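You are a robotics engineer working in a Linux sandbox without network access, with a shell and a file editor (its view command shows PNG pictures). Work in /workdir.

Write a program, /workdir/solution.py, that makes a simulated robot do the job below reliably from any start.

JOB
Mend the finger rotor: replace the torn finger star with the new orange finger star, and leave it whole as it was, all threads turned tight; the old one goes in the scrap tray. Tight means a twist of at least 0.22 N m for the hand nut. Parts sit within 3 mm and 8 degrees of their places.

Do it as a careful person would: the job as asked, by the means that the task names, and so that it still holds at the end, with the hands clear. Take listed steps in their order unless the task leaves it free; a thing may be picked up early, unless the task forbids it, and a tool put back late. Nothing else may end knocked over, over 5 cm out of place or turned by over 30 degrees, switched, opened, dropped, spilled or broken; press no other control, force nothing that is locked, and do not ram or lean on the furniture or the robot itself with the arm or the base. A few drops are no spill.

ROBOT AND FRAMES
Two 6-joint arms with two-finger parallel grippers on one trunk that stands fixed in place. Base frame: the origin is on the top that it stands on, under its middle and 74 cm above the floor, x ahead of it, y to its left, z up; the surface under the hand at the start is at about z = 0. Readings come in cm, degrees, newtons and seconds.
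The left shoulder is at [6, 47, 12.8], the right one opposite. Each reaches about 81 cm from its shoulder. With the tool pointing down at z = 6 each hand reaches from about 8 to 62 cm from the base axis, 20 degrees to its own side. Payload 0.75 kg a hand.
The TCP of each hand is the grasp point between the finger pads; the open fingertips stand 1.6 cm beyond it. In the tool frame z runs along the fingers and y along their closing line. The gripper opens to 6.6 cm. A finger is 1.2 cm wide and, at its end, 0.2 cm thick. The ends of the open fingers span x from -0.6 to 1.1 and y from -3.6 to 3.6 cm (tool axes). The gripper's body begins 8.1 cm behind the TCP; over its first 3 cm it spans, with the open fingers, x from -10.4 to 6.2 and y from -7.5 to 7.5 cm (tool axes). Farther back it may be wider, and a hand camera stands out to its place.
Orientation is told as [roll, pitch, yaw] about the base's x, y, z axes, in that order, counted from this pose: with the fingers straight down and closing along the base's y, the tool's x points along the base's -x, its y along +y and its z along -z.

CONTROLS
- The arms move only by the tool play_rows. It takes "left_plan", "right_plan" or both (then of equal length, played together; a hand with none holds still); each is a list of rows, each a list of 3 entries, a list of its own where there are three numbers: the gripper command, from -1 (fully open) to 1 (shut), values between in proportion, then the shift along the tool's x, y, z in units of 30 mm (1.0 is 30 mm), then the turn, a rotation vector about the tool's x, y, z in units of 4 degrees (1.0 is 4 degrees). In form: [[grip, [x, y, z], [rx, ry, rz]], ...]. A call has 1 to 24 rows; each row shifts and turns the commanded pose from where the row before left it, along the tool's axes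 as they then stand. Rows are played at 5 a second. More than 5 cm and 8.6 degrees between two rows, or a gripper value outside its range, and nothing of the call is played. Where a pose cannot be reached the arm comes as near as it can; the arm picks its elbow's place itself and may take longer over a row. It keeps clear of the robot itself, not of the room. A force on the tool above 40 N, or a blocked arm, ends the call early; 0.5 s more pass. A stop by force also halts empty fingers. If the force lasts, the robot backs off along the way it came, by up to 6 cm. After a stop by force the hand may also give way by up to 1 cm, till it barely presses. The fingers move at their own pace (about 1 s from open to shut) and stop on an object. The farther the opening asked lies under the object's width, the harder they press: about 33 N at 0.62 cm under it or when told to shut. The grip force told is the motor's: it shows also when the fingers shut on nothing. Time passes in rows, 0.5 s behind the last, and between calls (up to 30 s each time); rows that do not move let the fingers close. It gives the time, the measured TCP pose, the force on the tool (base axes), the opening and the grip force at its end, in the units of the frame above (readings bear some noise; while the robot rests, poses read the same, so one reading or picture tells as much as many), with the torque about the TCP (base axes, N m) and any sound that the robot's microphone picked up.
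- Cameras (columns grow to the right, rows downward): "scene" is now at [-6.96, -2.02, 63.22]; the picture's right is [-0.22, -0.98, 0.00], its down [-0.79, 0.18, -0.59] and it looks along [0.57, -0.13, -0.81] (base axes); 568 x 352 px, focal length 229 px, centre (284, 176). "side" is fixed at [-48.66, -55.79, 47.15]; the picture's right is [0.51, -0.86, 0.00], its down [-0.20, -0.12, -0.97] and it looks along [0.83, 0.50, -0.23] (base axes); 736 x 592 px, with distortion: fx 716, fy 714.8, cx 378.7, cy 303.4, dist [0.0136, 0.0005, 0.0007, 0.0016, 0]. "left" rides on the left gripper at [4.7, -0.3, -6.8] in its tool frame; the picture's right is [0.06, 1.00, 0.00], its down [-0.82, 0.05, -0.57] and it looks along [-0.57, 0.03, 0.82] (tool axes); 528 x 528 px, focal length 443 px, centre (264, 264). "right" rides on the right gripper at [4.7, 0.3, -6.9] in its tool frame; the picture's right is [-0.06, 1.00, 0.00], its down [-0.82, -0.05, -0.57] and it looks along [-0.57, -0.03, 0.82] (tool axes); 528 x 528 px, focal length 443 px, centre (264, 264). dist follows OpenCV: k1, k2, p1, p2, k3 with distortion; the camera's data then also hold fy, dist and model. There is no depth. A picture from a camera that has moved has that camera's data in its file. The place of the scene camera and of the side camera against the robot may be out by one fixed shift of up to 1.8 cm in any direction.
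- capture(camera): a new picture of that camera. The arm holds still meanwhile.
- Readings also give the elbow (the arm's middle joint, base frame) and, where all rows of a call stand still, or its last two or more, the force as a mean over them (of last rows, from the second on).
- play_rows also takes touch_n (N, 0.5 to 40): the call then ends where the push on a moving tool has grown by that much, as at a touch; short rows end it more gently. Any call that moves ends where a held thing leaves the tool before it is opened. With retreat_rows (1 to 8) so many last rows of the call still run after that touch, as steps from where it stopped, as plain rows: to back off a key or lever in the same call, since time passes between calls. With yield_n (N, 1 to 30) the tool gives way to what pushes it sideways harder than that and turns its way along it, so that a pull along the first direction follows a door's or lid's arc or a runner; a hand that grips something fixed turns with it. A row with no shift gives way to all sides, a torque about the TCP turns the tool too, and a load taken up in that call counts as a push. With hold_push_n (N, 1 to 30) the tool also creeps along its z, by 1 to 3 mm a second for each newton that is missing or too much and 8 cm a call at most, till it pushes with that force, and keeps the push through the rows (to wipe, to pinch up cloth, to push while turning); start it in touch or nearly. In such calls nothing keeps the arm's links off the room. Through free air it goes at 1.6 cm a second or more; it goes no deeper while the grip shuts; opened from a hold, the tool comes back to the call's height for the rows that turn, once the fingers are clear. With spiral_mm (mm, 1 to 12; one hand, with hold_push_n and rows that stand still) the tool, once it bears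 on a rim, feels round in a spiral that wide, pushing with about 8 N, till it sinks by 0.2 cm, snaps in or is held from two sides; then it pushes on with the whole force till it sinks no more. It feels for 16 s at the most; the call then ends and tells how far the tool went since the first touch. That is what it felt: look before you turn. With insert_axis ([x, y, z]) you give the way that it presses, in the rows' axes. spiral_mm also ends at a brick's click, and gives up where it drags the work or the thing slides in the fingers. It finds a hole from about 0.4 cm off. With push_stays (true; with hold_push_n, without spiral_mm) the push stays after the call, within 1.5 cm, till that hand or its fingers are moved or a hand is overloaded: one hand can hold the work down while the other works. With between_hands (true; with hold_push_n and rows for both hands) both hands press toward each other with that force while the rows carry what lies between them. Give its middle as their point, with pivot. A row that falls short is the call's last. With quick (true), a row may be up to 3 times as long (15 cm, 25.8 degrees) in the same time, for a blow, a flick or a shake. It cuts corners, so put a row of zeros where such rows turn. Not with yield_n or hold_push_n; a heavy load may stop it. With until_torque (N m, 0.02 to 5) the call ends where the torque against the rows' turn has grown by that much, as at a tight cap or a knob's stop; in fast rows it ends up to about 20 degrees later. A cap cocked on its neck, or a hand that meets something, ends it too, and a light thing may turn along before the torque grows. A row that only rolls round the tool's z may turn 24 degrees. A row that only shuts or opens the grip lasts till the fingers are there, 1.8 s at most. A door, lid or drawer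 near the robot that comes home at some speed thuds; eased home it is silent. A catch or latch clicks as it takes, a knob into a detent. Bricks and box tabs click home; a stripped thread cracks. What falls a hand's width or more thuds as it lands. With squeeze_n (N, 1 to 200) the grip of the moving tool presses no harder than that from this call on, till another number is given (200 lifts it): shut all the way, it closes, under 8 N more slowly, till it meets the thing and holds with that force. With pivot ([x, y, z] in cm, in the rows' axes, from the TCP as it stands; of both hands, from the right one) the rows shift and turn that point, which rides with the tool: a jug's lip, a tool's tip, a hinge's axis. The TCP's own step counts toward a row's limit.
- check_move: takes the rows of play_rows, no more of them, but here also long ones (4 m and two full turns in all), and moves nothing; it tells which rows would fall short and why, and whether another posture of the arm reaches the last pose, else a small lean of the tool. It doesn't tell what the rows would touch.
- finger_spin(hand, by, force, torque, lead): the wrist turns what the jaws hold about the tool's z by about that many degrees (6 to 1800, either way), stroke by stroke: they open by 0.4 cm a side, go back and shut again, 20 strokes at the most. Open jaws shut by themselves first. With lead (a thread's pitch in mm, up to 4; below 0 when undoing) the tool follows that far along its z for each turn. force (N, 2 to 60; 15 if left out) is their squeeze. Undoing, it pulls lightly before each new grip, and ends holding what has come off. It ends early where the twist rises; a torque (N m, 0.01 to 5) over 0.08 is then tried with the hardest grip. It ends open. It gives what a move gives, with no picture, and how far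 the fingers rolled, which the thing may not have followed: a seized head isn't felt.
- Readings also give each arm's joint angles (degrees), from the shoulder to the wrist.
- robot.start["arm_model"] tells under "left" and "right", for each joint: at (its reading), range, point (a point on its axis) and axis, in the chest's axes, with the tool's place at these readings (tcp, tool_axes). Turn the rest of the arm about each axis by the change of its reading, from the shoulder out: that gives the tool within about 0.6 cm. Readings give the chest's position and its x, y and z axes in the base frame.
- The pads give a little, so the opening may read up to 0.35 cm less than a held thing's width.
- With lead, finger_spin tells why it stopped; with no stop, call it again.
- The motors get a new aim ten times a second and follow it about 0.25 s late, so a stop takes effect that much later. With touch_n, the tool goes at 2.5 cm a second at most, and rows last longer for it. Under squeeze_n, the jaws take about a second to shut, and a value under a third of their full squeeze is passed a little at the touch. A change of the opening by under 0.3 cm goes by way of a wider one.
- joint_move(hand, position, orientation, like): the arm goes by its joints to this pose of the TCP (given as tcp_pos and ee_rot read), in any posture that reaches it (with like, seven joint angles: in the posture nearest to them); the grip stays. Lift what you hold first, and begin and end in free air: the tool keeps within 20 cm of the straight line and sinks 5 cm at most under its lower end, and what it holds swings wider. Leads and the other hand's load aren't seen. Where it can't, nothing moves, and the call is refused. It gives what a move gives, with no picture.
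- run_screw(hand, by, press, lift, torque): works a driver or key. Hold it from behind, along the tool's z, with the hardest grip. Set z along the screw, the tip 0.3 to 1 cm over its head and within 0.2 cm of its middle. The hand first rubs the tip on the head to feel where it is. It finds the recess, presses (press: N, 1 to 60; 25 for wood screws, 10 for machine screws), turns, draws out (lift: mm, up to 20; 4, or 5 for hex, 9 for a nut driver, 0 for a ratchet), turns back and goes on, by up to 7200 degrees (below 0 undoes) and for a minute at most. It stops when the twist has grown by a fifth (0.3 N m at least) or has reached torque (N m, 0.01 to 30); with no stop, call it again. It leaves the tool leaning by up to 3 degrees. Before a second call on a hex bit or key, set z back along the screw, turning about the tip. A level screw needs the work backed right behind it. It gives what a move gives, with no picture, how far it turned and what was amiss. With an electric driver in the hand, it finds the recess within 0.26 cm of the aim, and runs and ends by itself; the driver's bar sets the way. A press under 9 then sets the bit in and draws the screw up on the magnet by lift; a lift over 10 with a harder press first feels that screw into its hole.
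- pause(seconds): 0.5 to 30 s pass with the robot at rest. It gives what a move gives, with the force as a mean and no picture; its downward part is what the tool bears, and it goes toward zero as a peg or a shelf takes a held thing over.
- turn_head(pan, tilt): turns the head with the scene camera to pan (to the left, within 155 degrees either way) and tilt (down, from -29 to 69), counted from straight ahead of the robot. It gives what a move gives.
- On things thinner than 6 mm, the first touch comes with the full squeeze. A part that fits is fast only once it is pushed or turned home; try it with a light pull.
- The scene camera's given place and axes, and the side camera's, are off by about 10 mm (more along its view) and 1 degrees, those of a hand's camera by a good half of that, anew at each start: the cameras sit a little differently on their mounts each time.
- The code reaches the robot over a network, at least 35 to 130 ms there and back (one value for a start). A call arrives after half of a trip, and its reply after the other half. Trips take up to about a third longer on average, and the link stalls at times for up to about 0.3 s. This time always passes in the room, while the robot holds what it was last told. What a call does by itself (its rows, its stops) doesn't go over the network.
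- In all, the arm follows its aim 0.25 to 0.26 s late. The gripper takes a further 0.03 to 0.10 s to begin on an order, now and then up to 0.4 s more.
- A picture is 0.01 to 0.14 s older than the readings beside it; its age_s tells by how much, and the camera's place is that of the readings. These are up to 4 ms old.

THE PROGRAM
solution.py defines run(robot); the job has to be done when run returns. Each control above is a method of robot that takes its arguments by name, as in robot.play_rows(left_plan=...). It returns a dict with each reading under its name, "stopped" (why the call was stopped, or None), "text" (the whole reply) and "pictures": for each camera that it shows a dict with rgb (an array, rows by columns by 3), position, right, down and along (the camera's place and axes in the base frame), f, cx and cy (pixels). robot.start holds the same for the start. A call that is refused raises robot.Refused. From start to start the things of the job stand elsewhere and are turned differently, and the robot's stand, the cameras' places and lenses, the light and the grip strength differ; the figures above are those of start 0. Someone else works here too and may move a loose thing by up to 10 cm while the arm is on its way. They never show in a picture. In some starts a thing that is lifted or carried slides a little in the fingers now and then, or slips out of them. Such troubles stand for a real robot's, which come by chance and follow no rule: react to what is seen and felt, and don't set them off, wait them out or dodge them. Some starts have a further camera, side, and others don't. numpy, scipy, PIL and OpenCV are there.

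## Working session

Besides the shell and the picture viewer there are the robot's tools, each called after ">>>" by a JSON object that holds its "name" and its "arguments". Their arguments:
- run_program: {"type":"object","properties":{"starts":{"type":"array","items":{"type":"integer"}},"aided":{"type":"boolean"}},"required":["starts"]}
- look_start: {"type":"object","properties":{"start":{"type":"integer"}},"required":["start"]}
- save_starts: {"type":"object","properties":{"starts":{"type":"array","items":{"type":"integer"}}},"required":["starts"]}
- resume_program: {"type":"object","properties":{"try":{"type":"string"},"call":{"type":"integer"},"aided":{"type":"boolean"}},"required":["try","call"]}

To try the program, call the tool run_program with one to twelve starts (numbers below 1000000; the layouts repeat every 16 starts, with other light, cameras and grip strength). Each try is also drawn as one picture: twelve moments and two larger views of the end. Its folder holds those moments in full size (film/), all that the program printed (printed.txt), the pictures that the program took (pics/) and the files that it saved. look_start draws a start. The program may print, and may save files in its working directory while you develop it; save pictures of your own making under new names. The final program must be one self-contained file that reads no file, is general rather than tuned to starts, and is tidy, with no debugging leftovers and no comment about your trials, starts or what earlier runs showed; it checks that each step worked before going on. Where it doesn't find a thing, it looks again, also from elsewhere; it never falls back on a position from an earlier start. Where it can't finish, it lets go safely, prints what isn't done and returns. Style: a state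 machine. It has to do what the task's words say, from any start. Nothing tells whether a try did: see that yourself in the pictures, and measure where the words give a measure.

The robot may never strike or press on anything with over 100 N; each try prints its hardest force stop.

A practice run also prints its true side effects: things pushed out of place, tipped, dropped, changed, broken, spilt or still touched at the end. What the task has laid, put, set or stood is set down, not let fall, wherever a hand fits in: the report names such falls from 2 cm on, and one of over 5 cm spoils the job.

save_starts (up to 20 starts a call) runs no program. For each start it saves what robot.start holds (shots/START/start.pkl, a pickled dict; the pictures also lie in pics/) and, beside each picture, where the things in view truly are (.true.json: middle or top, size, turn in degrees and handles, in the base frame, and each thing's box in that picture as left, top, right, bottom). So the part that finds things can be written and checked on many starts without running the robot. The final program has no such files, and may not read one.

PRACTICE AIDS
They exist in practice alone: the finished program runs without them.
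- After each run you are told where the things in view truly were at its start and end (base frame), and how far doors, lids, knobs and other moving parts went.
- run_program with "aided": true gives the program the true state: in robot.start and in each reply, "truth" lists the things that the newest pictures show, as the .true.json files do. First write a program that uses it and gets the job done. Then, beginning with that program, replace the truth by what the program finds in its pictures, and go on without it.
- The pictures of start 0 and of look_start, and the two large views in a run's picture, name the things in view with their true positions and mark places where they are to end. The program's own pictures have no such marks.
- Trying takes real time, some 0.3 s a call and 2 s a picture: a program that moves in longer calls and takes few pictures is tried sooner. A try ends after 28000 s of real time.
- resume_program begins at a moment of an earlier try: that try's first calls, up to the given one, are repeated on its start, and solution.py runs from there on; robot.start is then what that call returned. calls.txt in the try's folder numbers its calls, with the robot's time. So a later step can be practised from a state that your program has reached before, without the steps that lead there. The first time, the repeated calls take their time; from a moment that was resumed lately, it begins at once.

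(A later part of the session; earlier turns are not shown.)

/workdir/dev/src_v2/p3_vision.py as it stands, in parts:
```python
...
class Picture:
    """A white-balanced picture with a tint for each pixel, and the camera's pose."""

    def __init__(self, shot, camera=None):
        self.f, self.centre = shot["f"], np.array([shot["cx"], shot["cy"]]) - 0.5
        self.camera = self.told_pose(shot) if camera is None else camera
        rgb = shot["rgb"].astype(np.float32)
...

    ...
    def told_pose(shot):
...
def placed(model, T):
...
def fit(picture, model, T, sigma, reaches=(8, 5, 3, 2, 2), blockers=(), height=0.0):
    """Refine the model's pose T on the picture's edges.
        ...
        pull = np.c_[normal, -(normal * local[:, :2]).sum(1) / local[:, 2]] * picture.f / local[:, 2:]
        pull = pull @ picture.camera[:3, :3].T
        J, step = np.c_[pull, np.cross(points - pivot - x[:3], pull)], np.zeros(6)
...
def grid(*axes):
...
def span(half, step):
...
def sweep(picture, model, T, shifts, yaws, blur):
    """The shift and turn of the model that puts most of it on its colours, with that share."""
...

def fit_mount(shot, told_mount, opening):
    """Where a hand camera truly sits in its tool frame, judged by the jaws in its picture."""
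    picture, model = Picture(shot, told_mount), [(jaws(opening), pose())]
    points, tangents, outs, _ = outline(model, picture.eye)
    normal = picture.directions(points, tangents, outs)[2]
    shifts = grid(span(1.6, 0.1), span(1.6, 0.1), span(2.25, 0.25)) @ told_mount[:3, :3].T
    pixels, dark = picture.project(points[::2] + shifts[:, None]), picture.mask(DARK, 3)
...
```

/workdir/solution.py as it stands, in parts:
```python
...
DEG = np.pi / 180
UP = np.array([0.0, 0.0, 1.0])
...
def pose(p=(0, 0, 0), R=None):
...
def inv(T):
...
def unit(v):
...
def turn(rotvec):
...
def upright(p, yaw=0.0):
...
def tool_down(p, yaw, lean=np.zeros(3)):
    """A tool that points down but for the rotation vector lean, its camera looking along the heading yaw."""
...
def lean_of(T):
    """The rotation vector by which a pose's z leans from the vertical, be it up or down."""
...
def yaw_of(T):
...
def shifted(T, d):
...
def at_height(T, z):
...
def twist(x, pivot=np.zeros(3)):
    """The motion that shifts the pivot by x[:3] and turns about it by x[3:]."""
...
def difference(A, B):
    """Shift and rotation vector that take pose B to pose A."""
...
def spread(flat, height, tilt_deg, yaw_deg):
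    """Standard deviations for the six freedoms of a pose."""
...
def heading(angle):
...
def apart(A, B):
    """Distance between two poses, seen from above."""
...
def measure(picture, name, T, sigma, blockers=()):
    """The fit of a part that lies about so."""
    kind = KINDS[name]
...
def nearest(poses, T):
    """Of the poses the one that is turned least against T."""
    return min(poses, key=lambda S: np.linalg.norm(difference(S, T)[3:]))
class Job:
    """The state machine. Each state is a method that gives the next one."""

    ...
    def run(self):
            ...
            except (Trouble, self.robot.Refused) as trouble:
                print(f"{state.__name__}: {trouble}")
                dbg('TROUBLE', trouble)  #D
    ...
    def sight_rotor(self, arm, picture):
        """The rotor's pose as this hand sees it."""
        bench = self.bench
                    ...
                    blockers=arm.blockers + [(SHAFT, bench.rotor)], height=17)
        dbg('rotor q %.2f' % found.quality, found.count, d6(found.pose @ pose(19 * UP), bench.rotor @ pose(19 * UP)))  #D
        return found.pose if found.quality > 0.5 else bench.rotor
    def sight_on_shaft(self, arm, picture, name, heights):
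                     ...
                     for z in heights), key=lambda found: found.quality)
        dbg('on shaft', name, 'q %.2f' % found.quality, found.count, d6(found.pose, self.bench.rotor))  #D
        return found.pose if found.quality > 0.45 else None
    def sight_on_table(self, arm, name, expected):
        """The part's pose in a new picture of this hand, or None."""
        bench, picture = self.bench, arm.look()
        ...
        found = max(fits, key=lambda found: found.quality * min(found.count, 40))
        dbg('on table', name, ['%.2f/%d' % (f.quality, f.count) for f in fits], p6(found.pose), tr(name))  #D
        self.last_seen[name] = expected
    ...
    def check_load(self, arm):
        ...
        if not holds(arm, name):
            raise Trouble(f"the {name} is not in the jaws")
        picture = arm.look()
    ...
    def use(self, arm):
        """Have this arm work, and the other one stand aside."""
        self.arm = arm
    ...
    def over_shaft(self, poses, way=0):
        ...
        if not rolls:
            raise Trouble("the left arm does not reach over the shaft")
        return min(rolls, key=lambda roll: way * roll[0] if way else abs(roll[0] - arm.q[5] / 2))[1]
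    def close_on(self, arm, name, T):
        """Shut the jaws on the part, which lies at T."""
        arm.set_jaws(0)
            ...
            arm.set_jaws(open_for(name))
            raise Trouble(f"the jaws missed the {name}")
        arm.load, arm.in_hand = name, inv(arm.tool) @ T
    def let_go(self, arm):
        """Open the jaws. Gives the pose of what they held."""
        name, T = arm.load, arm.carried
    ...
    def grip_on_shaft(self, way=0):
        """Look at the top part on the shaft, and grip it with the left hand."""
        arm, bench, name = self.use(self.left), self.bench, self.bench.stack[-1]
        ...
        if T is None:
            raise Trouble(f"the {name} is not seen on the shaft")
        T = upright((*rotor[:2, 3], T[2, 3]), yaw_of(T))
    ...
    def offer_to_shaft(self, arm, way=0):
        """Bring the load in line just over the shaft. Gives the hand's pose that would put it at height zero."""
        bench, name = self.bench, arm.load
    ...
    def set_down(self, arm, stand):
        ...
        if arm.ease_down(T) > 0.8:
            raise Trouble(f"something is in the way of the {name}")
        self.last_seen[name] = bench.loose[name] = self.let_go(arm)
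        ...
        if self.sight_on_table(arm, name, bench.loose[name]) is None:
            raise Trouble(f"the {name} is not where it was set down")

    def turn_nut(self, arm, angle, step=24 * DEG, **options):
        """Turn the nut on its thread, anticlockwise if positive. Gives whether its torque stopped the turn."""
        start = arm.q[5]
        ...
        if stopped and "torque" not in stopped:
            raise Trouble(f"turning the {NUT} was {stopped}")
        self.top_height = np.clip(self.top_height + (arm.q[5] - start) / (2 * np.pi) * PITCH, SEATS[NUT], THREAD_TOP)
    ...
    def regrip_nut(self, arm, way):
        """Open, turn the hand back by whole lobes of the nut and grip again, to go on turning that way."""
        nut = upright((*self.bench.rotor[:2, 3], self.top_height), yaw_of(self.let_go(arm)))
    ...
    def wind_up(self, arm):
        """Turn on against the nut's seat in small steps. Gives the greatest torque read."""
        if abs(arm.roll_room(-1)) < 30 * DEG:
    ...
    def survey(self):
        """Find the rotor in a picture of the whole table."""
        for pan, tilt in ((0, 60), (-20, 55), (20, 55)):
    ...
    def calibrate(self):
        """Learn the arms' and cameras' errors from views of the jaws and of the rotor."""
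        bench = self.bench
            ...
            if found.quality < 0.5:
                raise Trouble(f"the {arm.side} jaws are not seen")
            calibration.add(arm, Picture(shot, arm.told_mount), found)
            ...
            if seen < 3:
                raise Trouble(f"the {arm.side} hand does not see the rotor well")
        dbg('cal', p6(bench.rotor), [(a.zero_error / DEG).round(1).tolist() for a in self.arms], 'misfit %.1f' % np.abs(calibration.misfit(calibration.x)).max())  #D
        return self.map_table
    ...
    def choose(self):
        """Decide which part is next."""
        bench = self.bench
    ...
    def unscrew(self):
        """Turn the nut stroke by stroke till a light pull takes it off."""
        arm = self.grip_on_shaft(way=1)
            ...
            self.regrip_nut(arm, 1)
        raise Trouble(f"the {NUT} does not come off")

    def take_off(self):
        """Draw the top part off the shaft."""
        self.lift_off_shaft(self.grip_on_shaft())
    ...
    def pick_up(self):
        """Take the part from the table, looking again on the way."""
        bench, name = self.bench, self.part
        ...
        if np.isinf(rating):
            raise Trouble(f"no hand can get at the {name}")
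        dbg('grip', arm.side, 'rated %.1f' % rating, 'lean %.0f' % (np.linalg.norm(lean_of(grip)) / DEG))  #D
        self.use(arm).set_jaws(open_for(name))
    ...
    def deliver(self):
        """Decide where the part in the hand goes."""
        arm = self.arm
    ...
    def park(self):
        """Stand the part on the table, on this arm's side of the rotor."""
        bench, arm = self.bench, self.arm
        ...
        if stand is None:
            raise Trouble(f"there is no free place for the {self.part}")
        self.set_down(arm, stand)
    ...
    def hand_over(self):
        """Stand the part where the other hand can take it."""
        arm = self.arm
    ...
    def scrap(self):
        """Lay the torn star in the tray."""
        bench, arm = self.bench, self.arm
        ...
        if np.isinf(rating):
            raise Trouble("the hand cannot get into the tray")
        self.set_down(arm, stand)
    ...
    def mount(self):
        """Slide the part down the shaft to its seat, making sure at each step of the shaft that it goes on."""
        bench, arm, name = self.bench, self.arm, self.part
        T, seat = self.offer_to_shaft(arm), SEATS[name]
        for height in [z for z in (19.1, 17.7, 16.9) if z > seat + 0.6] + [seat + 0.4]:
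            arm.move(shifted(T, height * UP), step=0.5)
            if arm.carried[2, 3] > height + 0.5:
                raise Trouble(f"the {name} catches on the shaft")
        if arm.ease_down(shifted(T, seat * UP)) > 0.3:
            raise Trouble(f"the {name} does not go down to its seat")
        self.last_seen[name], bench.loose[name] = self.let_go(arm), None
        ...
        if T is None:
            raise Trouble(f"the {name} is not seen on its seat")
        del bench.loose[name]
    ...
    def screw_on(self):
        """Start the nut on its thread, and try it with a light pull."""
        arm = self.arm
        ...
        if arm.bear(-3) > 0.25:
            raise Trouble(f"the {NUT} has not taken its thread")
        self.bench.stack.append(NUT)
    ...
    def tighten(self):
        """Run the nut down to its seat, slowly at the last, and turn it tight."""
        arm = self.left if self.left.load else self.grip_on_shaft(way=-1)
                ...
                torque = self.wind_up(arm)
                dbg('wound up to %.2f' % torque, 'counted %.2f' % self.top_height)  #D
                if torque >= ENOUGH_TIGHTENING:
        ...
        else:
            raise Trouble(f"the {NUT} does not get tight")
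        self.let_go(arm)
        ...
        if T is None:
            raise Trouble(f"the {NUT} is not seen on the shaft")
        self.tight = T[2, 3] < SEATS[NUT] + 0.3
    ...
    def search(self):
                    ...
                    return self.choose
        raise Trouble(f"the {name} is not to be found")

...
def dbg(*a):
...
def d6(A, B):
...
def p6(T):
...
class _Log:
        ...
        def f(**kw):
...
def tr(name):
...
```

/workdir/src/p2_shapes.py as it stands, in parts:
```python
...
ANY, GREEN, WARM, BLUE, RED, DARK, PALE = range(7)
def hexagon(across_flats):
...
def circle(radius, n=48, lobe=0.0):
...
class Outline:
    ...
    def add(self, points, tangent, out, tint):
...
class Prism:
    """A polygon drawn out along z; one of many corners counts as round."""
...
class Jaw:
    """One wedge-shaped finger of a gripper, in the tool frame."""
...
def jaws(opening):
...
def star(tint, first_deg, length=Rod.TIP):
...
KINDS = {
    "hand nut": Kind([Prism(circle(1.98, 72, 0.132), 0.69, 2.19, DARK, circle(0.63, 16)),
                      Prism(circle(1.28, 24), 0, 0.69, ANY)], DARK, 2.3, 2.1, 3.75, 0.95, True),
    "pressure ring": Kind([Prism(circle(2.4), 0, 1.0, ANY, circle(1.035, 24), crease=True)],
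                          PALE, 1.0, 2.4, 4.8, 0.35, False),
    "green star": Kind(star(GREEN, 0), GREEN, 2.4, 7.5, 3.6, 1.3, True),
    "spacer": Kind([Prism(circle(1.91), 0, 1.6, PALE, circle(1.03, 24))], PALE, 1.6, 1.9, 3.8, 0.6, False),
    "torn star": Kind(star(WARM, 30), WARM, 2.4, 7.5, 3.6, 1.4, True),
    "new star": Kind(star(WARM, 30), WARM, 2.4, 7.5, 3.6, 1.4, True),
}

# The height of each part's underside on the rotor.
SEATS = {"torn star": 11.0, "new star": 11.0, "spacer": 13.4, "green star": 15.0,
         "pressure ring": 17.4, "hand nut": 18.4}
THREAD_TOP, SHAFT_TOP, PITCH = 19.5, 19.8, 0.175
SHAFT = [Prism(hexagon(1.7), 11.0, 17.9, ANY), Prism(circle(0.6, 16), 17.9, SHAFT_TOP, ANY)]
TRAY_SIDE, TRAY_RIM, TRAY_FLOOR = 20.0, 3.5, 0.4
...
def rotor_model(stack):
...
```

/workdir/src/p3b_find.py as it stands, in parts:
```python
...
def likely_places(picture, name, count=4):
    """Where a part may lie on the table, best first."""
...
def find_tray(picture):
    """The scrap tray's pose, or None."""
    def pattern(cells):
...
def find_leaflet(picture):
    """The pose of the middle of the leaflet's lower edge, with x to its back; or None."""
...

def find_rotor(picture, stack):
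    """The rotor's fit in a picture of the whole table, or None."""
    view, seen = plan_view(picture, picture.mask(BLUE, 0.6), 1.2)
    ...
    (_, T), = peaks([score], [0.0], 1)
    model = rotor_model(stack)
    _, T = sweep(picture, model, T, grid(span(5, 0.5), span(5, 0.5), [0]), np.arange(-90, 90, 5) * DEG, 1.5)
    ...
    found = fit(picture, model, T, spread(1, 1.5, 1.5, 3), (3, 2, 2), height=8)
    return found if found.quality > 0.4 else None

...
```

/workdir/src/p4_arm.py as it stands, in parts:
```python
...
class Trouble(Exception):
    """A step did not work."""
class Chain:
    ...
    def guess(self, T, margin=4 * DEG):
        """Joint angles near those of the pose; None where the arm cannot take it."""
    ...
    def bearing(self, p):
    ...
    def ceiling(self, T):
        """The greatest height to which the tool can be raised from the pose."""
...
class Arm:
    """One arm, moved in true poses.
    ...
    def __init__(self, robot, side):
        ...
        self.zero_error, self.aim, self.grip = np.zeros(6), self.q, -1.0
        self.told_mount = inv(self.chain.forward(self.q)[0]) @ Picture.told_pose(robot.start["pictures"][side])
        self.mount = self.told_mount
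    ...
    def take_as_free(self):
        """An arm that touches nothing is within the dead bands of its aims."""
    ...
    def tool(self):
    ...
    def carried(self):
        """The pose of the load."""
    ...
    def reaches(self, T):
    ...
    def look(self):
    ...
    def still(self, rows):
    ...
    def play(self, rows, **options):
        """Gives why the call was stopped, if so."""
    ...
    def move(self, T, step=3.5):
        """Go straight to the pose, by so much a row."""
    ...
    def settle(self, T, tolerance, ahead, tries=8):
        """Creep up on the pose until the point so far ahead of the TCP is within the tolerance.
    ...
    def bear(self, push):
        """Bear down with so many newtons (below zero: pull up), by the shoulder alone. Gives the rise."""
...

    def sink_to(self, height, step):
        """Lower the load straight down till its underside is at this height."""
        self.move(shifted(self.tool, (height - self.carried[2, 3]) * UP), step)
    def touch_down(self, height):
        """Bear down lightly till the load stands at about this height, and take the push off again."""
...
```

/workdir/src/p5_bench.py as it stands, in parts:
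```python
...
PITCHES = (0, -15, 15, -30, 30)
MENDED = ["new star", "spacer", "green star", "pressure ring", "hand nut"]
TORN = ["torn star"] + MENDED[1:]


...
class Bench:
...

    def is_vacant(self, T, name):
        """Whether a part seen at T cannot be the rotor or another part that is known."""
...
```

```bash
cd /workdir; python3 - <<'EOF'
import pickle
log=pickle.load(open('runs/013_start0/log.pkl','rb'))
for k in (1,2,3,4,5): print(log[k][0],log[k][1] if log[k][0]!='play_rows' else '',list(log[k][2]['pictures']),log[k][2]['time'])
EOF
cat > src/p6_job.py <<'EOF'


# ---------------------------------------------------------------------- job

ROUGH, FINE = spread(0.15, 0.2, 1.0, 1.5), spread(0.07, 0.25, 0.6, 1.0)
NUT = "hand nut"
TIGHTENING, ENOUGH_TIGHTENING = 0.45, 0.33  # N m as read, which includes the wrist's own friction
CLEAR_OF_SHAFT = SHAFT_TOP + 4.7
MOST_STEPS, MOST_TROUBLES = 200, 14
HEAD_POSES = ((0, 60), (-25, 55), (25, 55))

# Views of the rotor: the TCP's distance from it, its height, and its heading against the arm's own.
TOURS = {"right": ((16, 25, 0), (22, 11, 10), (11, 24.5, -45), (11, 24.5, 50)),
         "left": ((16, 25, 0), (22, 11, -20), (7, 25, -80), (5, 24.5, 95), (6, 25, 7))}
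SPARE_VIEWS = ((22, 15, 0), (14, 24, -25), (14, 24, 30))


def view_of(arm, T, distance, height, aside_deg):
    """A pose of the hand from which its camera looks toward T."""
    yaw = arm.chain.bearing(T[:3, 3]) + aside_deg * DEG
    return at_height(tool_down(T[:3, 3] - distance * heading(yaw), yaw), height)


def measure(picture, name, T, sigma, blockers=()):
    """The fit of a part that lies about so."""
    kind = KINDS[name]
    return max((fit(picture, [(kind.shapes, pose())], T @ upright((0, 0, 0), yaw * DEG), sigma,
                    (14, 10, 7, 5, 3, 2, 2), blockers, kind.height / 2)
                for yaw in ((0, -20, 20) if name == NUT else (0,))), key=lambda found: found.quality)


def nearest(poses, T):
    """Of the poses the one that is turned least against T."""
    return min(poses, key=lambda S: np.linalg.norm(difference(S, T)[3:]))


def sits_askew(arm):
    """Whether the load is too far out of line with the hand to go on the shaft."""
    most_offset, most_tilt = (0.4, 4.5) if arm.load == NUT else (0.9, 7)
    return np.hypot(*arm.in_hand[:2, 3]) > most_offset or np.linalg.norm(lean_of(arm.in_hand)) > most_tilt * DEG


class Job:
    """The state machine. Each state is a method that gives the next one."""

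    def __init__(self, robot):
        self.robot, self.left, self.right = robot, Arm(robot, "left"), Arm(robot, "right")
        self.arms = [self.left, self.right]
        self.bench, self.scene_error = Bench(self.arms), pose()
        self.arm = self.part = None  # the arm at work, and the part that it deals with
        self.top_height = SEATS[NUT]  # of the underside of the top part on the shaft
        self.handed_over, self.troubled = set(), set()
        self.tight = self.needs_new_grip = False
        self.troubles = 0

    def run(self):
        state, steps = self.survey, 0
        while state and steps < MOST_STEPS and self.troubles < MOST_TROUBLES:
            state, steps = self.attempt(state), steps + 1
        if state:
            self.give_up()

    def attempt(self, state):
        dbg('STATE', state.__name__, self.part, self.arm and self.arm.side)  #D
        try:
            return state()
        except (Trouble, self.robot.Refused) as trouble:
            print(f"{state.__name__}: {trouble}")
            dbg('TROUBLE', trouble)  #D
            self.troubles += 1
            return self.recover

    def give_up(self):
        """Put down what the hand holds, stand clear and say what is left to do."""
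        bench = self.bench
        if bench.tray is not None:
            self.attempt(self.recover)
            if self.arm.load:
                self.attempt(self.park)
        if bench.rotor is not None:
            self.attempt(self.stand_aside)
        undone = [f"the {name} is not on the rotor" for name in MENDED if name not in bench.stack]
        if not bench.in_tray("torn star"):
            undone.append("the torn star is not in the scrap tray")
        if not self.tight:
            undone.append(f"the {NUT} has not been turned tight")
        print("Not done:", "; ".join(undone) or "the last look over the table")

    # ---- seeing

    def overviews(self):
        """Pictures of the whole table, with the head turned one way after another."""
        for pan, tilt in HEAD_POSES:
            self.robot.turn_head(pan=pan, tilt=tilt)
            shot = self.robot.capture(camera="scene")["pictures"]["scene"]
            yield Picture(shot, self.scene_error @ Picture.told_pose(shot))

    def spot(self, what, finder):
        """What the finder makes of the first overview that shows the thing, and that picture."""
        for picture in self.overviews():
            found = finder(picture)
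            if found is not None:
                return found, picture
        raise Trouble(f"the {what} is not in sight")

    def look_over(self):
        """Stand both arms aside, and find the tray and whatever else stands about. Gives the picture."""
        bench = self.bench
        self.stand_aside()
        bench.tray, picture = self.spot("scrap tray", find_tray)
        bench.leaflet = find_leaflet(picture)
        bench.map_clutter(picture)
        dbg('look over', p6(bench.tray), bench.leaflet is not None and p6(bench.leaflet), bench.cluttered.sum())  #D
        return picture

    def sight_rotor(self, arm, picture):
        """The rotor's pose as this hand sees it."""
        bench = self.bench
        found = fit(picture, rotor_model(bench.stack), bench.rotor, spread(0.1, 0.1, 0.2, 0.3),
                    blockers=arm.blockers + [(SHAFT, bench.rotor)], height=17)
        dbg('rotor q %.2f' % found.quality, found.count, d6(found.pose @ pose(19 * UP), bench.rotor @ pose(19 * UP)))  #D
        return found.pose if found.quality > 0.5 else bench.rotor

    def sight_on_shaft(self, arm, name, heights):
        """The pose of a part on the shaft, at about one of the heights, in a new picture of this hand; or None."""
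        picture, rotor = arm.look(), self.bench.rotor
        fits = [measure(picture, name, rotor @ pose(z * UP), spread(0.1, 0.4, 2, 4), arm.jaws + [(SHAFT, rotor)])
                for z in heights]
        found = max(fits, key=lambda found: found.quality)
        dbg('on shaft', name, 'q %.2f' % found.quality, found.count, d6(found.pose, rotor))  #D
        if found.quality < 0.45:
            return None
        return upright((*self.sight_rotor(arm, picture)[:2, 3], found.pose[2, 3]), yaw_of(found.pose))

    def find_on_shaft(self, name, heights, way=0):
        """Look for a part on the shaft from just over it, from a few sides if need be. Gives its pose, or None."""
        arm, bench = self.use(self.left), self.bench
        arm.set_jaws(open_for(name))
        for view in self.over_shaft([at_height(T, CLEAR_OF_SHAFT) for T in grips_on(name, bench.rotor)], way)[:3]:
            bench.travel(arm, view)
            T = self.sight_on_shaft(arm, name, heights)
            if T is not None:
                return T
        return None

    def sight_on_table(self, arm, name, expected):
        """The part's pose in a new picture of this hand, or None."""
        bench, picture = self.bench, arm.look()
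        blockers = arm.jaws + placed(rotor_model(bench.stack) + [(SHAFT, pose())], bench.rotor)
        places = [expected] + [T for T in likely_places(picture, name, 2) if bench.is_vacant(T, name)]
        fits = [measure(picture, name, T, spread(0.6, 0.15, 1, 6), blockers) for T in places]
        found = max(fits, key=lambda found: found.quality * min(found.count, 40))
        dbg('on table', name, ['%.2f/%d' % (f.quality, f.count) for f in fits], p6(found.pose), tr(name))  #D
        if found.quality > 0.5 and found.count > 30:
            bench.note_part(name, found.pose)
        else:
            bench.loose[name] = None
        return bench.loose[name]

    def look_toward(self, T):
        """Take a hand to where its camera sees this place on the table. Gives its arm, or None."""
        arms = sorted(self.arms, key=lambda arm: np.linalg.norm(arm.chain.shoulder - T[:3, 3]))
        for stance, aside, arm in itertools.product(((7, 14), (14, 25)), (0, 50, -50), arms):
            view = view_of(arm, T, *stance, aside)
            if self.bench.can_go(arm, view):
                self.bench.travel(self.use(arm), view)
                return arm
        return None

    def check_load(self, arm):
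        """See how the load sits in the jaws, where it may have slid or swung. Gives the picture."""
        name = arm.load
        if not holds(arm, name):
            raise Trouble(f"the {name} is not in the jaws")
        picture, blockers, fits = arm.look(), arm.jaws + [(SHAFT, self.bench.rotor)], []
        for slide, swing in ((0, 0), (0.7, 0), (0, 12), (0, -12), (0, 24), (0, -24)):
            T = arm.tool @ twist(np.array([0, 0, slide, 0, swing * DEG, 0]), 1.2 * UP) @ arm.in_hand
            fits.append(measure(picture, name, T, spread(0.3, 0.3, 3, 3), blockers))
            if fits[-1].quality > 0.6:
                break
        found = max(fits, key=lambda found: found.quality)
        dbg('in hand', name, ['%.2f' % f.quality for f in fits], found.count, d6(found.pose, arm.carried), 'sits', (inv(arm.tool) @ found.pose)[:3, 3], '%.1f' % (np.linalg.norm(lean_of(inv(arm.tool) @ found.pose)) / DEG), tr(name))  #D
        if found.quality > 0.45:
            arm.in_hand = inv(arm.tool) @ found.pose
        self.needs_new_grip |= found.quality <= 0.45 or sits_askew(arm)
        return picture

    # ---- handling

    def rest(self, arm):
        T = tool_down((*(arm.chain.shoulder[:2] + (24, 0)), 28), 0)
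        if apart(arm.tool, T) > 2:
            self.bench.travel(arm, T)

    def stand_aside(self):
        for arm in self.arms:
            self.rest(arm)

    def use(self, arm):
        """Have this arm work, and the other one stand aside."""
        self.rest(self.right if arm is self.left else self.left)
        self.arm = arm
        return arm

    def over_shaft(self, poses, way=0):
        """The poses that the left hand can take, those first that need little turning or leave room to turn that way."""
        arm = self.left
        options = [(arm.chain.guess(T, margin=10 * DEG), T) for T in poses if arm.reaches(T)]
        options = [(way * q[5] if way else abs(q[5] - arm.q[5] / 2), T) for q, T in options if q is not None]
        if not options:
            raise Trouble("the left arm does not reach over the shaft")
        return [T for _, T in sorted(options, key=lambda option: option[0])]

    def close_on(self, arm, name, T):
        """Shut the jaws on the part, which lies at T."""
        arm.set_jaws(0)
        if not holds(arm, name):
            arm.set_jaws(open_for(name))
            raise Trouble(f"the jaws missed the {name}")
        arm.load, arm.in_hand, self.needs_new_grip = name, inv(arm.tool) @ T, False

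    def let_go(self, arm):
        """Open the jaws. Gives the pose of what they held."""
        name, T = arm.load, arm.carried
        arm.set_jaws(open_for(name))
        arm.load = None
        return T

    def grip_on_shaft(self, way=0):
        """Look at the top part on the shaft, and grip it with the left hand."""
        arm, name = self.left, self.bench.stack[-1]
        T = self.find_on_shaft(name, [self.top_height], way)
        if T is None:
            raise Trouble(f"the {name} is not seen on the shaft")
        grip = tool_down(T[:3, 3] + (KINDS[name].pinch + Jaw.TIP) * UP, yaw_of(arm.tool))
        if name.endswith("star"):
            grip = nearest(grips_on(name, T), grip)
        arm.move(grip, step=1.2)
        arm.settle(grip, ROUGH, Jaw.TIP)
        self.close_on(arm, name, T)
        return arm

    def lift_off_shaft(self, arm):
        stack = self.bench.stack
        stack.pop()
        self.top_height = SEATS[stack[-1]] if stack else None
        arm.carry_to(SHAFT_TOP + 1.5, step=0.9)
        self.check_load(arm)

    def offer_to_shaft(self, arm, way=0):
        """Bring the load in line just over the shaft."""
        bench, name = self.bench, arm.load
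        above = bench.rotor @ pose((SHAFT_TOP + 1.5) * UP)
        T = self.over_shaft([above @ upright((0, 0, 0), yaw * DEG) @ inv(arm.in_hand) for yaw in range(0, 360, 60)], way)[0]
        turned = inv(above) @ T @ arm.in_hand
        bench.travel(arm, T)
        rotor = self.sight_rotor(arm, self.check_load(arm))
        if self.needs_new_grip:
            raise Trouble(f"the {name} has shifted in the jaws")
        T = shifted(rotor @ turned @ inv(arm.in_hand), (SHAFT_TOP + 0.5) * UP)
        arm.move(T, step=0.6)
        arm.settle(T, FINE, Jaw.TIP + KINDS[name].pinch + 0.5)
        dbg('offered', d6(arm.carried, rotor))  #D

    def hover(self, arm, stand):
        """Carry the load to just over that pose."""
        self.bench.travel(arm, shifted(stand @ inv(arm.in_hand), 4.2 * UP))
        self.check_load(arm)

    def set_down(self, arm, stand):
        """Lower the load into that pose, let go and see that it stands there."""
        bench, name = self.bench, arm.load
        arm.move(shifted(stand @ inv(arm.in_hand), 0.7 * UP), step=1.0)
        dbg('lowered', d6(arm.carried, stand))  #D
        arm.touch_down(stand[2, 3])
        dbg('touched', d6(arm.carried, stand))  #D
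        if arm.carried[2, 3] > stand[2, 3] + 1.3:
            raise Trouble(f"something is in the way of the {name}")
        T = at_height(self.let_go(arm), stand[2, 3])
        bench.note_part(name, T)
        arm.move(shifted(arm.tool, 5.5 * UP), step=2)
        if self.sight_on_table(arm, name, T) is None:
            raise Trouble(f"the {name} is not where it was set down")

    def turn_nut(self, arm, angle, step=24 * DEG, **options):
        """Turn the nut on its thread, anticlockwise if positive. Gives whether its torque stopped the turn."""
        start = arm.q[5]
        stopped = arm.roll(angle, step, **options)
        if stopped and "torque" not in stopped:
            raise Trouble(f"turning the {NUT} was {stopped}")
        self.top_height = np.clip(self.top_height + (arm.q[5] - start) / (2 * np.pi) * PITCH, SEATS[NUT], THREAD_TOP)
        return bool(stopped)

    def regrip_nut(self, arm, way):
        """Open, turn the hand back by whole lobes of the nut and grip again, to go on turning that way."""
        nut = upright((*self.bench.rotor[:2, 3], self.top_height), yaw_of(self.let_go(arm)))
        arm.roll(-way * (abs(arm.roll_room(-way)) // (60 * DEG)) * 60 * DEG)
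        arm.take_as_free()
        grip = tool_down(nut[:3, 3] + (KINDS[NUT].pinch + Jaw.TIP) * UP, yaw_of(arm.tool))
        arm.settle(grip, ROUGH, Jaw.TIP, tries=5)
        self.close_on(arm, NUT, nut)

    def wind_up(self, arm):
        """Turn on against the nut's seat in small steps. Gives the greatest torque read."""
        if abs(arm.roll_room(-1)) < 30 * DEG:
            self.regrip_nut(arm, -1)
        most = 0.0
        for _ in range(14):
            arm.roll(-1.5 * DEG)
            arm.play(arm.still(3))
            most = max(most, arm.torque[2])
            if most >= TIGHTENING or not holds(arm, NUT):
                break
        return most

    # ---- states

    def survey(self):
        """Find the rotor in a picture of the whole table."""
        bench = self.bench
        if bench.rotor is not None:
            self.stand_aside()
        T, _ = self.spot("rotor", find_rotor)
        bench.rotor = upright((*T[:2, 3], 0), yaw_of(T))
        return self.calibrate

    def calibrate(self):
        """Learn the arms' and cameras' errors from views of the jaws and of the rotor."""
        bench = self.bench
        calibration, model = Calibration(self.arms, bench.rotor), rotor_model(bench.stack)
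        for arm in (self.right, self.left):
            picture, tour, seen = self.use(arm).look(), TOURS[arm.side], 0
            picture.camera = arm.told_mount
            found = fit_mount(picture, arm.opening)
            dbg('jaws q %.2f' % found.quality)  #D
            if found.quality < 0.5:
                raise Trouble(f"the {arm.side} jaws are not seen")
            calibration.add(arm, picture, found)
            for distance, height, aside in tour + SPARE_VIEWS:
                view = view_of(arm, bench.rotor, distance, height, aside)
                if seen == len(tour) or (height < 22 and not seen) or not bench.can_go(arm, view):
                    continue
                bench.travel(arm, view)
                picture, T = arm.look(), bench.rotor
                if not seen:
                    _, T = sweep(picture, model, T, grid(span(6, 0.5), span(6, 0.5), span(2, 2)), span(12, 4) * DEG, 3)
                found = fit(picture, model, T, spread(2, 2, 4, 6), (20, 14, 10, 7, 5, 3, 2, 2), arm.jaws, 12)
                dbg('view', distance, height, aside, 'q %.2f' % found.quality, found.count, d6(found.pose, bench.rotor))  #D
                if found.quality > 0.6:
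                    calibration.add(arm, picture, found, 12)
                    bench.rotor, seen = calibration.rotor, seen + 1
            if seen < 3:
                raise Trouble(f"the {arm.side} hand does not see the rotor well")
        dbg('cal', p6(bench.rotor), [(a.zero_error / DEG).round(1).tolist() for a in self.arms], 'misfit %.1f' % np.abs(calibration.misfit(calibration.x)).max())  #D
        return self.map_table

    def map_table(self):
        """Bring the scene camera in line with the hands, and find the tray and the new star."""
        bench = self.bench
        self.stand_aside()
        T, picture = self.spot("rotor", find_rotor)
        found = fit(picture, rotor_model(TORN), upright(T[:3, 3], yaw_of(bench.rotor)),
                    spread(1.5, 1.5, 1, 1), (3, 2, 2), height=8)
        self.scene_error = bench.rotor @ inv(found.pose) @ self.scene_error
        places = [T for T in likely_places(self.look_over(), "new star") if apart(T, bench.rotor) > 10]
        bench.loose["new star"] = None
        if places:
            bench.note_part("new star", places[0])
        dbg('map', [p6(T) for T in places], tr('new star'))  #D
        return self.choose

    def choose(self):
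        """Decide which part is next."""
        bench, stack = self.bench, self.bench.stack
        for name, T in bench.loose.items():
            if T is None:
                self.part = name
                return self.search
        if "torn star" in stack or (stack and stack[-1] != NUT and self.top_height > SEATS[stack[-1]] + 0.25):
            self.part = stack[-1]
            return self.unscrew if self.part == NUT else self.take_off
        if not bench.in_tray("torn star"):
            self.part = "torn star"
            if stack or np.isfinite(bench.best_grip(self.right, self.part, bench.loose[self.part])[0]):
                return self.pick_up
        if stack != MENDED:
            self.part = MENDED[len(stack)]
            return self.pick_up
        return self.finish if self.tight else self.tighten

    def unscrew(self):
        """Turn the nut stroke by stroke till a light pull takes it off."""
        arm = self.grip_on_shaft(way=1)
        self.tight = False
        for _ in range(14):
            arm.bear(-0.5)
            self.turn_nut(arm, arm.roll_room(1))
            if self.top_height > THREAD_TOP - 0.35 and arm.bear(-3) > 0.25:
                self.lift_off_shaft(arm)
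                return self.deliver
            self.regrip_nut(arm, 1)
        raise Trouble(f"the {NUT} does not come off")

    def take_off(self):
        """Draw the top part off the shaft."""
        if self.part == "torn star":
            self.look_over()
        self.lift_off_shaft(self.grip_on_shaft())
        return self.deliver

    def pick_up(self):
        """Take the part from the table, looking again on the way."""
        bench, name = self.bench, self.part
        T = bench.loose[name]
        wanted, bonus = self.right if name == "torn star" else self.left, 20 if name in self.handed_over else 4
        rating, grip, arm = max(((*bench.best_grip(arm, name, T), arm) for arm in self.arms),
                                key=lambda option: option[0] + bonus * (option[2] is wanted))
        if np.isinf(rating):
            raise Trouble(f"no hand can get at the {name}")
        dbg('grip', arm.side, 'rated %.1f' % rating, 'lean %.0f' % (np.linalg.norm(lean_of(grip)) / DEG))  #D
        self.use(arm).set_jaws(open_for(name))
        bench.travel(arm, shifted(grip, 5.5 * UP))
        for rise in (2.6, 0):
            expected, T = T, self.sight_on_table(arm, name, T)
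            if T is None or apart(T, expected) > 1.5:
                return self.choose
            grip = nearest(grips_on(name, upright(T[:3, 3], yaw_of(T)), PITCHES), grip)
            arm.move(shifted(grip, rise * UP), step=1.2)
        arm.settle(grip, ROUGH, Jaw.TIP)
        self.close_on(arm, name, T)
        del bench.loose[name]
        way_out = bench.way_out(name, T)
        if way_out.any():
            arm.move(shifted(grip, 0.9 * UP), step=0.5)
            arm.move(shifted(grip, way_out + 0.9 * UP), step=0.8)
        arm.move(shifted(grip, way_out + 4 * UP), step=1.2)
        self.check_load(arm)
        return self.deliver

    def deliver(self):
        """Decide where the part in the hand goes."""
        if self.part == "torn star":
            return self.scrap if self.arm is self.right else self.hand_over
        if self.arm is self.right:
            return self.hand_over
        if "torn star" in self.bench.stack or self.needs_new_grip:
            return self.park
        return self.screw_on if self.part == NUT else self.mount

    def park(self):
        """Stand the part on the table, on this arm's side of the rotor."""
        bench, arm = self.bench, self.arm
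        toward = unit((arm.chain.shoulder + (24, 0, 0) - bench.rotor[:3, 3]) * (1, 1, 0))
        stand = bench.free_stand(arm, arm, bench.rotor[:3, 3] + 14 * toward)
        if stand is None:
            raise Trouble(f"there is no free place for the {self.part}")
        self.hover(arm, stand)
        self.set_down(arm, stand)
        return self.choose

    def hand_over(self):
        """Stand the part where the other hand can take it."""
        arm = self.arm
        stand = self.bench.free_stand(arm, self.right if arm is self.left else self.left, at_height(arm.tool, 0)[:3, 3])
        if stand is None:
            return self.park
        self.hover(arm, stand)
        self.set_down(arm, stand)
        self.handed_over.add(self.part)
        return self.choose

    def scrap(self):
        """Lay the torn star in the tray."""
        bench, arm = self.bench, self.arm
        rating, stand = bench.best_stand(arm, None, bench.tray[:3, 3] + TRAY_FLOOR * UP)
        if np.isinf(rating):
            raise Trouble("the hand cannot get into the tray")
        self.hover(arm, stand)
        tray = find_tray(next(self.overviews()))
        dbg('tray under the hand', tray is not None and d6(tray, bench.tray))  #D
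        if tray is not None and apart(tray, bench.tray) > 2:
            raise Trouble("the tray is no longer under the hand")
        self.set_down(arm, stand)
        return self.choose

    def mount(self):
        """Slide the part down the shaft to its seat, making sure at each step of the shaft that it goes on."""
        bench, arm, name, seat = self.bench, self.arm, self.part, SEATS[self.part]
        self.offer_to_shaft(arm)
        in_line = shifted(arm.tool, -arm.carried[2, 3] * UP)
        for height in [z for z in (19.1, 17.7, 16.9) if z > seat + 0.6] + [seat + 0.4]:
            arm.move(shifted(in_line, height * UP), step=0.5)
            dbg('down to', height, d6(arm.carried, bench.rotor))  #D
            if arm.carried[2, 3] > height + 0.5:
                raise Trouble(f"the {name} catches on the shaft")
        arm.touch_down(seat)
        dbg('seated', seat, d6(arm.carried, bench.rotor))  #D
        if arm.carried[2, 3] > seat + 0.4:
            raise Trouble(f"the {name} does not go down to its seat")
        bench.lose(name, self.let_go(arm))
        arm.move(at_height(in_line, CLEAR_OF_SHAFT), step=2)
        T = self.sight_on_shaft(arm, name, [seat])
        if T is None:
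            raise Trouble(f"the {name} is not seen on its seat")
        return self.note_on_shaft(T)

    def note_on_shaft(self, T):
        del self.bench.loose[self.part]
        self.bench.stack.append(self.part)
        self.top_height = T[2, 3]
        return self.choose

    def screw_on(self):
        """Start the nut on its thread, and try it with a light pull."""
        arm = self.arm
        self.offer_to_shaft(arm, way=-1)
        arm.carry_to(THREAD_TOP, step=0.2)
        arm.bear(3)
        dbg('nut at', d6(arm.carried, self.bench.rotor))  #D
        if arm.carried[2, 3] > THREAD_TOP + 0.2:
            raise Trouble(f"the {NUT} catches on the shaft's tip")
        self.top_height = THREAD_TOP
        binds = self.turn_nut(arm, arm.roll_room(-1), 13 * DEG, until_torque=0.2)
        dbg('nut at', d6(arm.carried, self.bench.rotor))  #D
        if arm.bear(-3) > 0.25:
            raise Trouble(f"the {NUT} has not taken its thread")
        self.bench.stack.append(NUT)
        if binds:
            self.let_go(arm)
            return self.unscrew
        return self.tighten

    def tighten(self):
        """Run the nut down to its seat, slowly at the last, and turn it tight."""
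        self.part = NUT
        arm = self.left if self.left.load else self.grip_on_shaft(way=-1)
        for _ in range(16):
            if abs(arm.roll_room(-1)) < 60 * DEG:
                self.regrip_nut(arm, -1)
            arm.bear(0.5)
            step = 24 * DEG if self.top_height > SEATS[NUT] + 0.3 else 4 * DEG
            if self.turn_nut(arm, arm.roll_room(-1), step, until_torque=0.15):
                torque = self.wind_up(arm)
                dbg('wound up to %.2f' % torque, 'counted %.2f' % self.top_height)  #D
                if torque >= ENOUGH_TIGHTENING:
                    break
        else:
            raise Trouble(f"the {NUT} does not get tight")
        self.let_go(arm)
        arm.move(at_height(arm.tool, CLEAR_OF_SHAFT), step=1.5)
        T = self.sight_on_shaft(arm, NUT, [self.top_height])
        if T is None:
            raise Trouble(f"the {NUT} is not seen on the shaft")
        self.tight = T[2, 3] < SEATS[NUT] + 0.3
        return self.choose if self.tight else self.unscrew

    def search(self):
        """Look for a missing part: on the shaft, where the overview hints at it, and all round the rotor."""
        bench, name = self.bench, self.part
        last = bench.last_seen.get(name)
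        if last is not None and apart(last, bench.rotor) < 6:
            T = self.find_on_shaft(name, [SEATS[name], HEX_TOP, THREAD_TOP])
            if T is not None:
                return self.note_on_shaft(T)
        places = likely_places(self.look_over(), name)
        if last is not None:
            places = sorted(places, key=lambda T: apart(T, last))
            places.insert(1, upright((*last[:2, 3], 0), yaw_of(last)))
        places += [bench.rotor @ pose(12 * heading(angle * DEG)) for angle in range(0, 360, 60)]
        dbg('search', [p6(T)[:2] for T in places])  #D
        for T in places:
            if bench.is_vacant(T, name) and self.look_toward(T) and self.sight_on_table(self.arm, name, T) is not None:
                return self.choose
        raise Trouble(f"the {name} is not to be found")

    def recover(self):
        """Draw the hand back, and see what it still holds and how things stand."""
        bench, arm = self.bench, self.arm
        if bench.tray is None:
            return self.survey
        name = arm.load
        if name in bench.stack:
            self.let_go(arm)
        elif name and not holds(arm, name):
            bench.lose(name, self.let_go(arm))
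        if apart(arm.tool, bench.rotor) < 3:
            arm.move(at_height(arm.tool, CLEAR_OF_SHAFT), step=1.0)
        else:
            arm.move(at_height(arm.tool, min(max(arm.tool[2, 3], 9), arm.chain.ceiling(arm.tool))), step=1.0)
            self.look_over()
        if not arm.load:
            return self.choose
        self.check_load(arm)
        self.needs_new_grip |= name in self.troubled
        self.troubled ^= {name}
        return self.deliver

    def finish(self):
        """Stand clear, and see that the tray still has the torn star."""
        self.look_over()
        if not self.bench.in_tray("torn star"):
            return self.choose
        print("The rotor is mended, its nut is tight and the torn star lies in the scrap tray.")
        return None


def run(robot):
    Job(robot).run()
EOF
python3 - <<'EOF'
import re
def sub(f,a,b):
    s=open(f).read(); assert s.count(a)==1,(f,a,s.count(a)); open(f,'w').write(s.replace(a,b))
sub('src/p4_arm.py','''    def sink_to(self, height, step):
        """Lower the load straight down till its underside is at this height."""''','''    def carry_to(self, height, step):
        """Take the load straight up or down till its underside is at this height."""''')
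sub('src/p3_vision.py','''def fit_mount(shot, told_mount, opening):
    """Where a hand camera truly sits in its tool frame, judged by the jaws in its picture."""
    picture, model = Picture(shot, told_mount), [(jaws(opening), pose())]
''','''def fit_mount(picture, opening):
    """The fit of the jaws in a hand's picture whose camera pose is given in the tool frame."""
    model = [(jaws(opening), pose())]
''')
sub('src/p3_vision.py','@ told_mount[:3, :3].T','@ picture.camera[:3, :3].T')
sub('src/p3_vision.py','''    def __init__(self, shot, camera=None):''','''    def __init__(self, shot, camera):''')
sub('src/p3_vision.py','''self.camera = self.told_pose(shot) if camera is None else camera''','''self.camera = camera''')
sub('src/p3b_find.py','''def find_rotor(picture, stack):
    """The rotor's fit in a picture of the whole table, or None."""''','''def find_rotor(picture):
    """The whole rotor's pose in a picture of the table, or None."""''')
sub('src/p3b_find.py','model = rotor_model(stack)','model = rotor_model(TORN)')
sub('src/p3b_find.py','return found if found.quality > 0.4 else None','return found.pose if found.quality > 0.4 else None')
sub('src/p5_bench.py','''MENDED = ["new star", "spacer", "green star", "pressure ring", "hand nut"]
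TORN = ["torn star"] + MENDED[1:]
''','')
sub('src/p2_shapes.py','''# The height of each part's underside on the rotor.
''','''# The parts that come off the rotor, from below, and the height of each one's underside.
MENDED = ["new star", "spacer", "green star", "pressure ring", "hand nut"]
TORN = ["torn star"] + MENDED[1:]
''')
sub('src/p2_shapes.py','''THREAD_TOP, SHAFT_TOP, PITCH = 19.5, 19.8, 0.175
SHAFT = [Prism(hexagon(1.7), 11.0, 17.9, ANY), Prism(circle(0.6, 16), 17.9, SHAFT_TOP, ANY)]''','''HEX_TOP, THREAD_TOP, SHAFT_TOP, PITCH = 17.9, 19.5, 19.8, 0.175
SHAFT = [Prism(hexagon(1.7), 11.0, HEX_TOP, ANY), Prism(circle(0.6, 16), HEX_TOP, SHAFT_TOP, ANY)]''')
sub('src/p5_bench.py','''    def is_vacant(self''','''    def lose(self, name, T):
        """Note that a part, last known to be at T, has yet to be seen again."""
        self.loose[name], self.last_seen[name] = None, T

    def is_vacant(self''')
sub('src/p6_job.py','(19.1, 17.7, 16.9)','(SHAFT_TOP - 0.7, HEX_TOP - 0.2, HEX_TOP - 1)')
EOF
dev/build.sh; python3 -m pyflakes solution.py 2>/dev/null | head
```

```text
turn_head {'pan': 0, 'tilt': 60} [] 1.2Traceback (most recent call last):
  File "<stdin>", line 3, in <module>
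KeyError: 'time'
```

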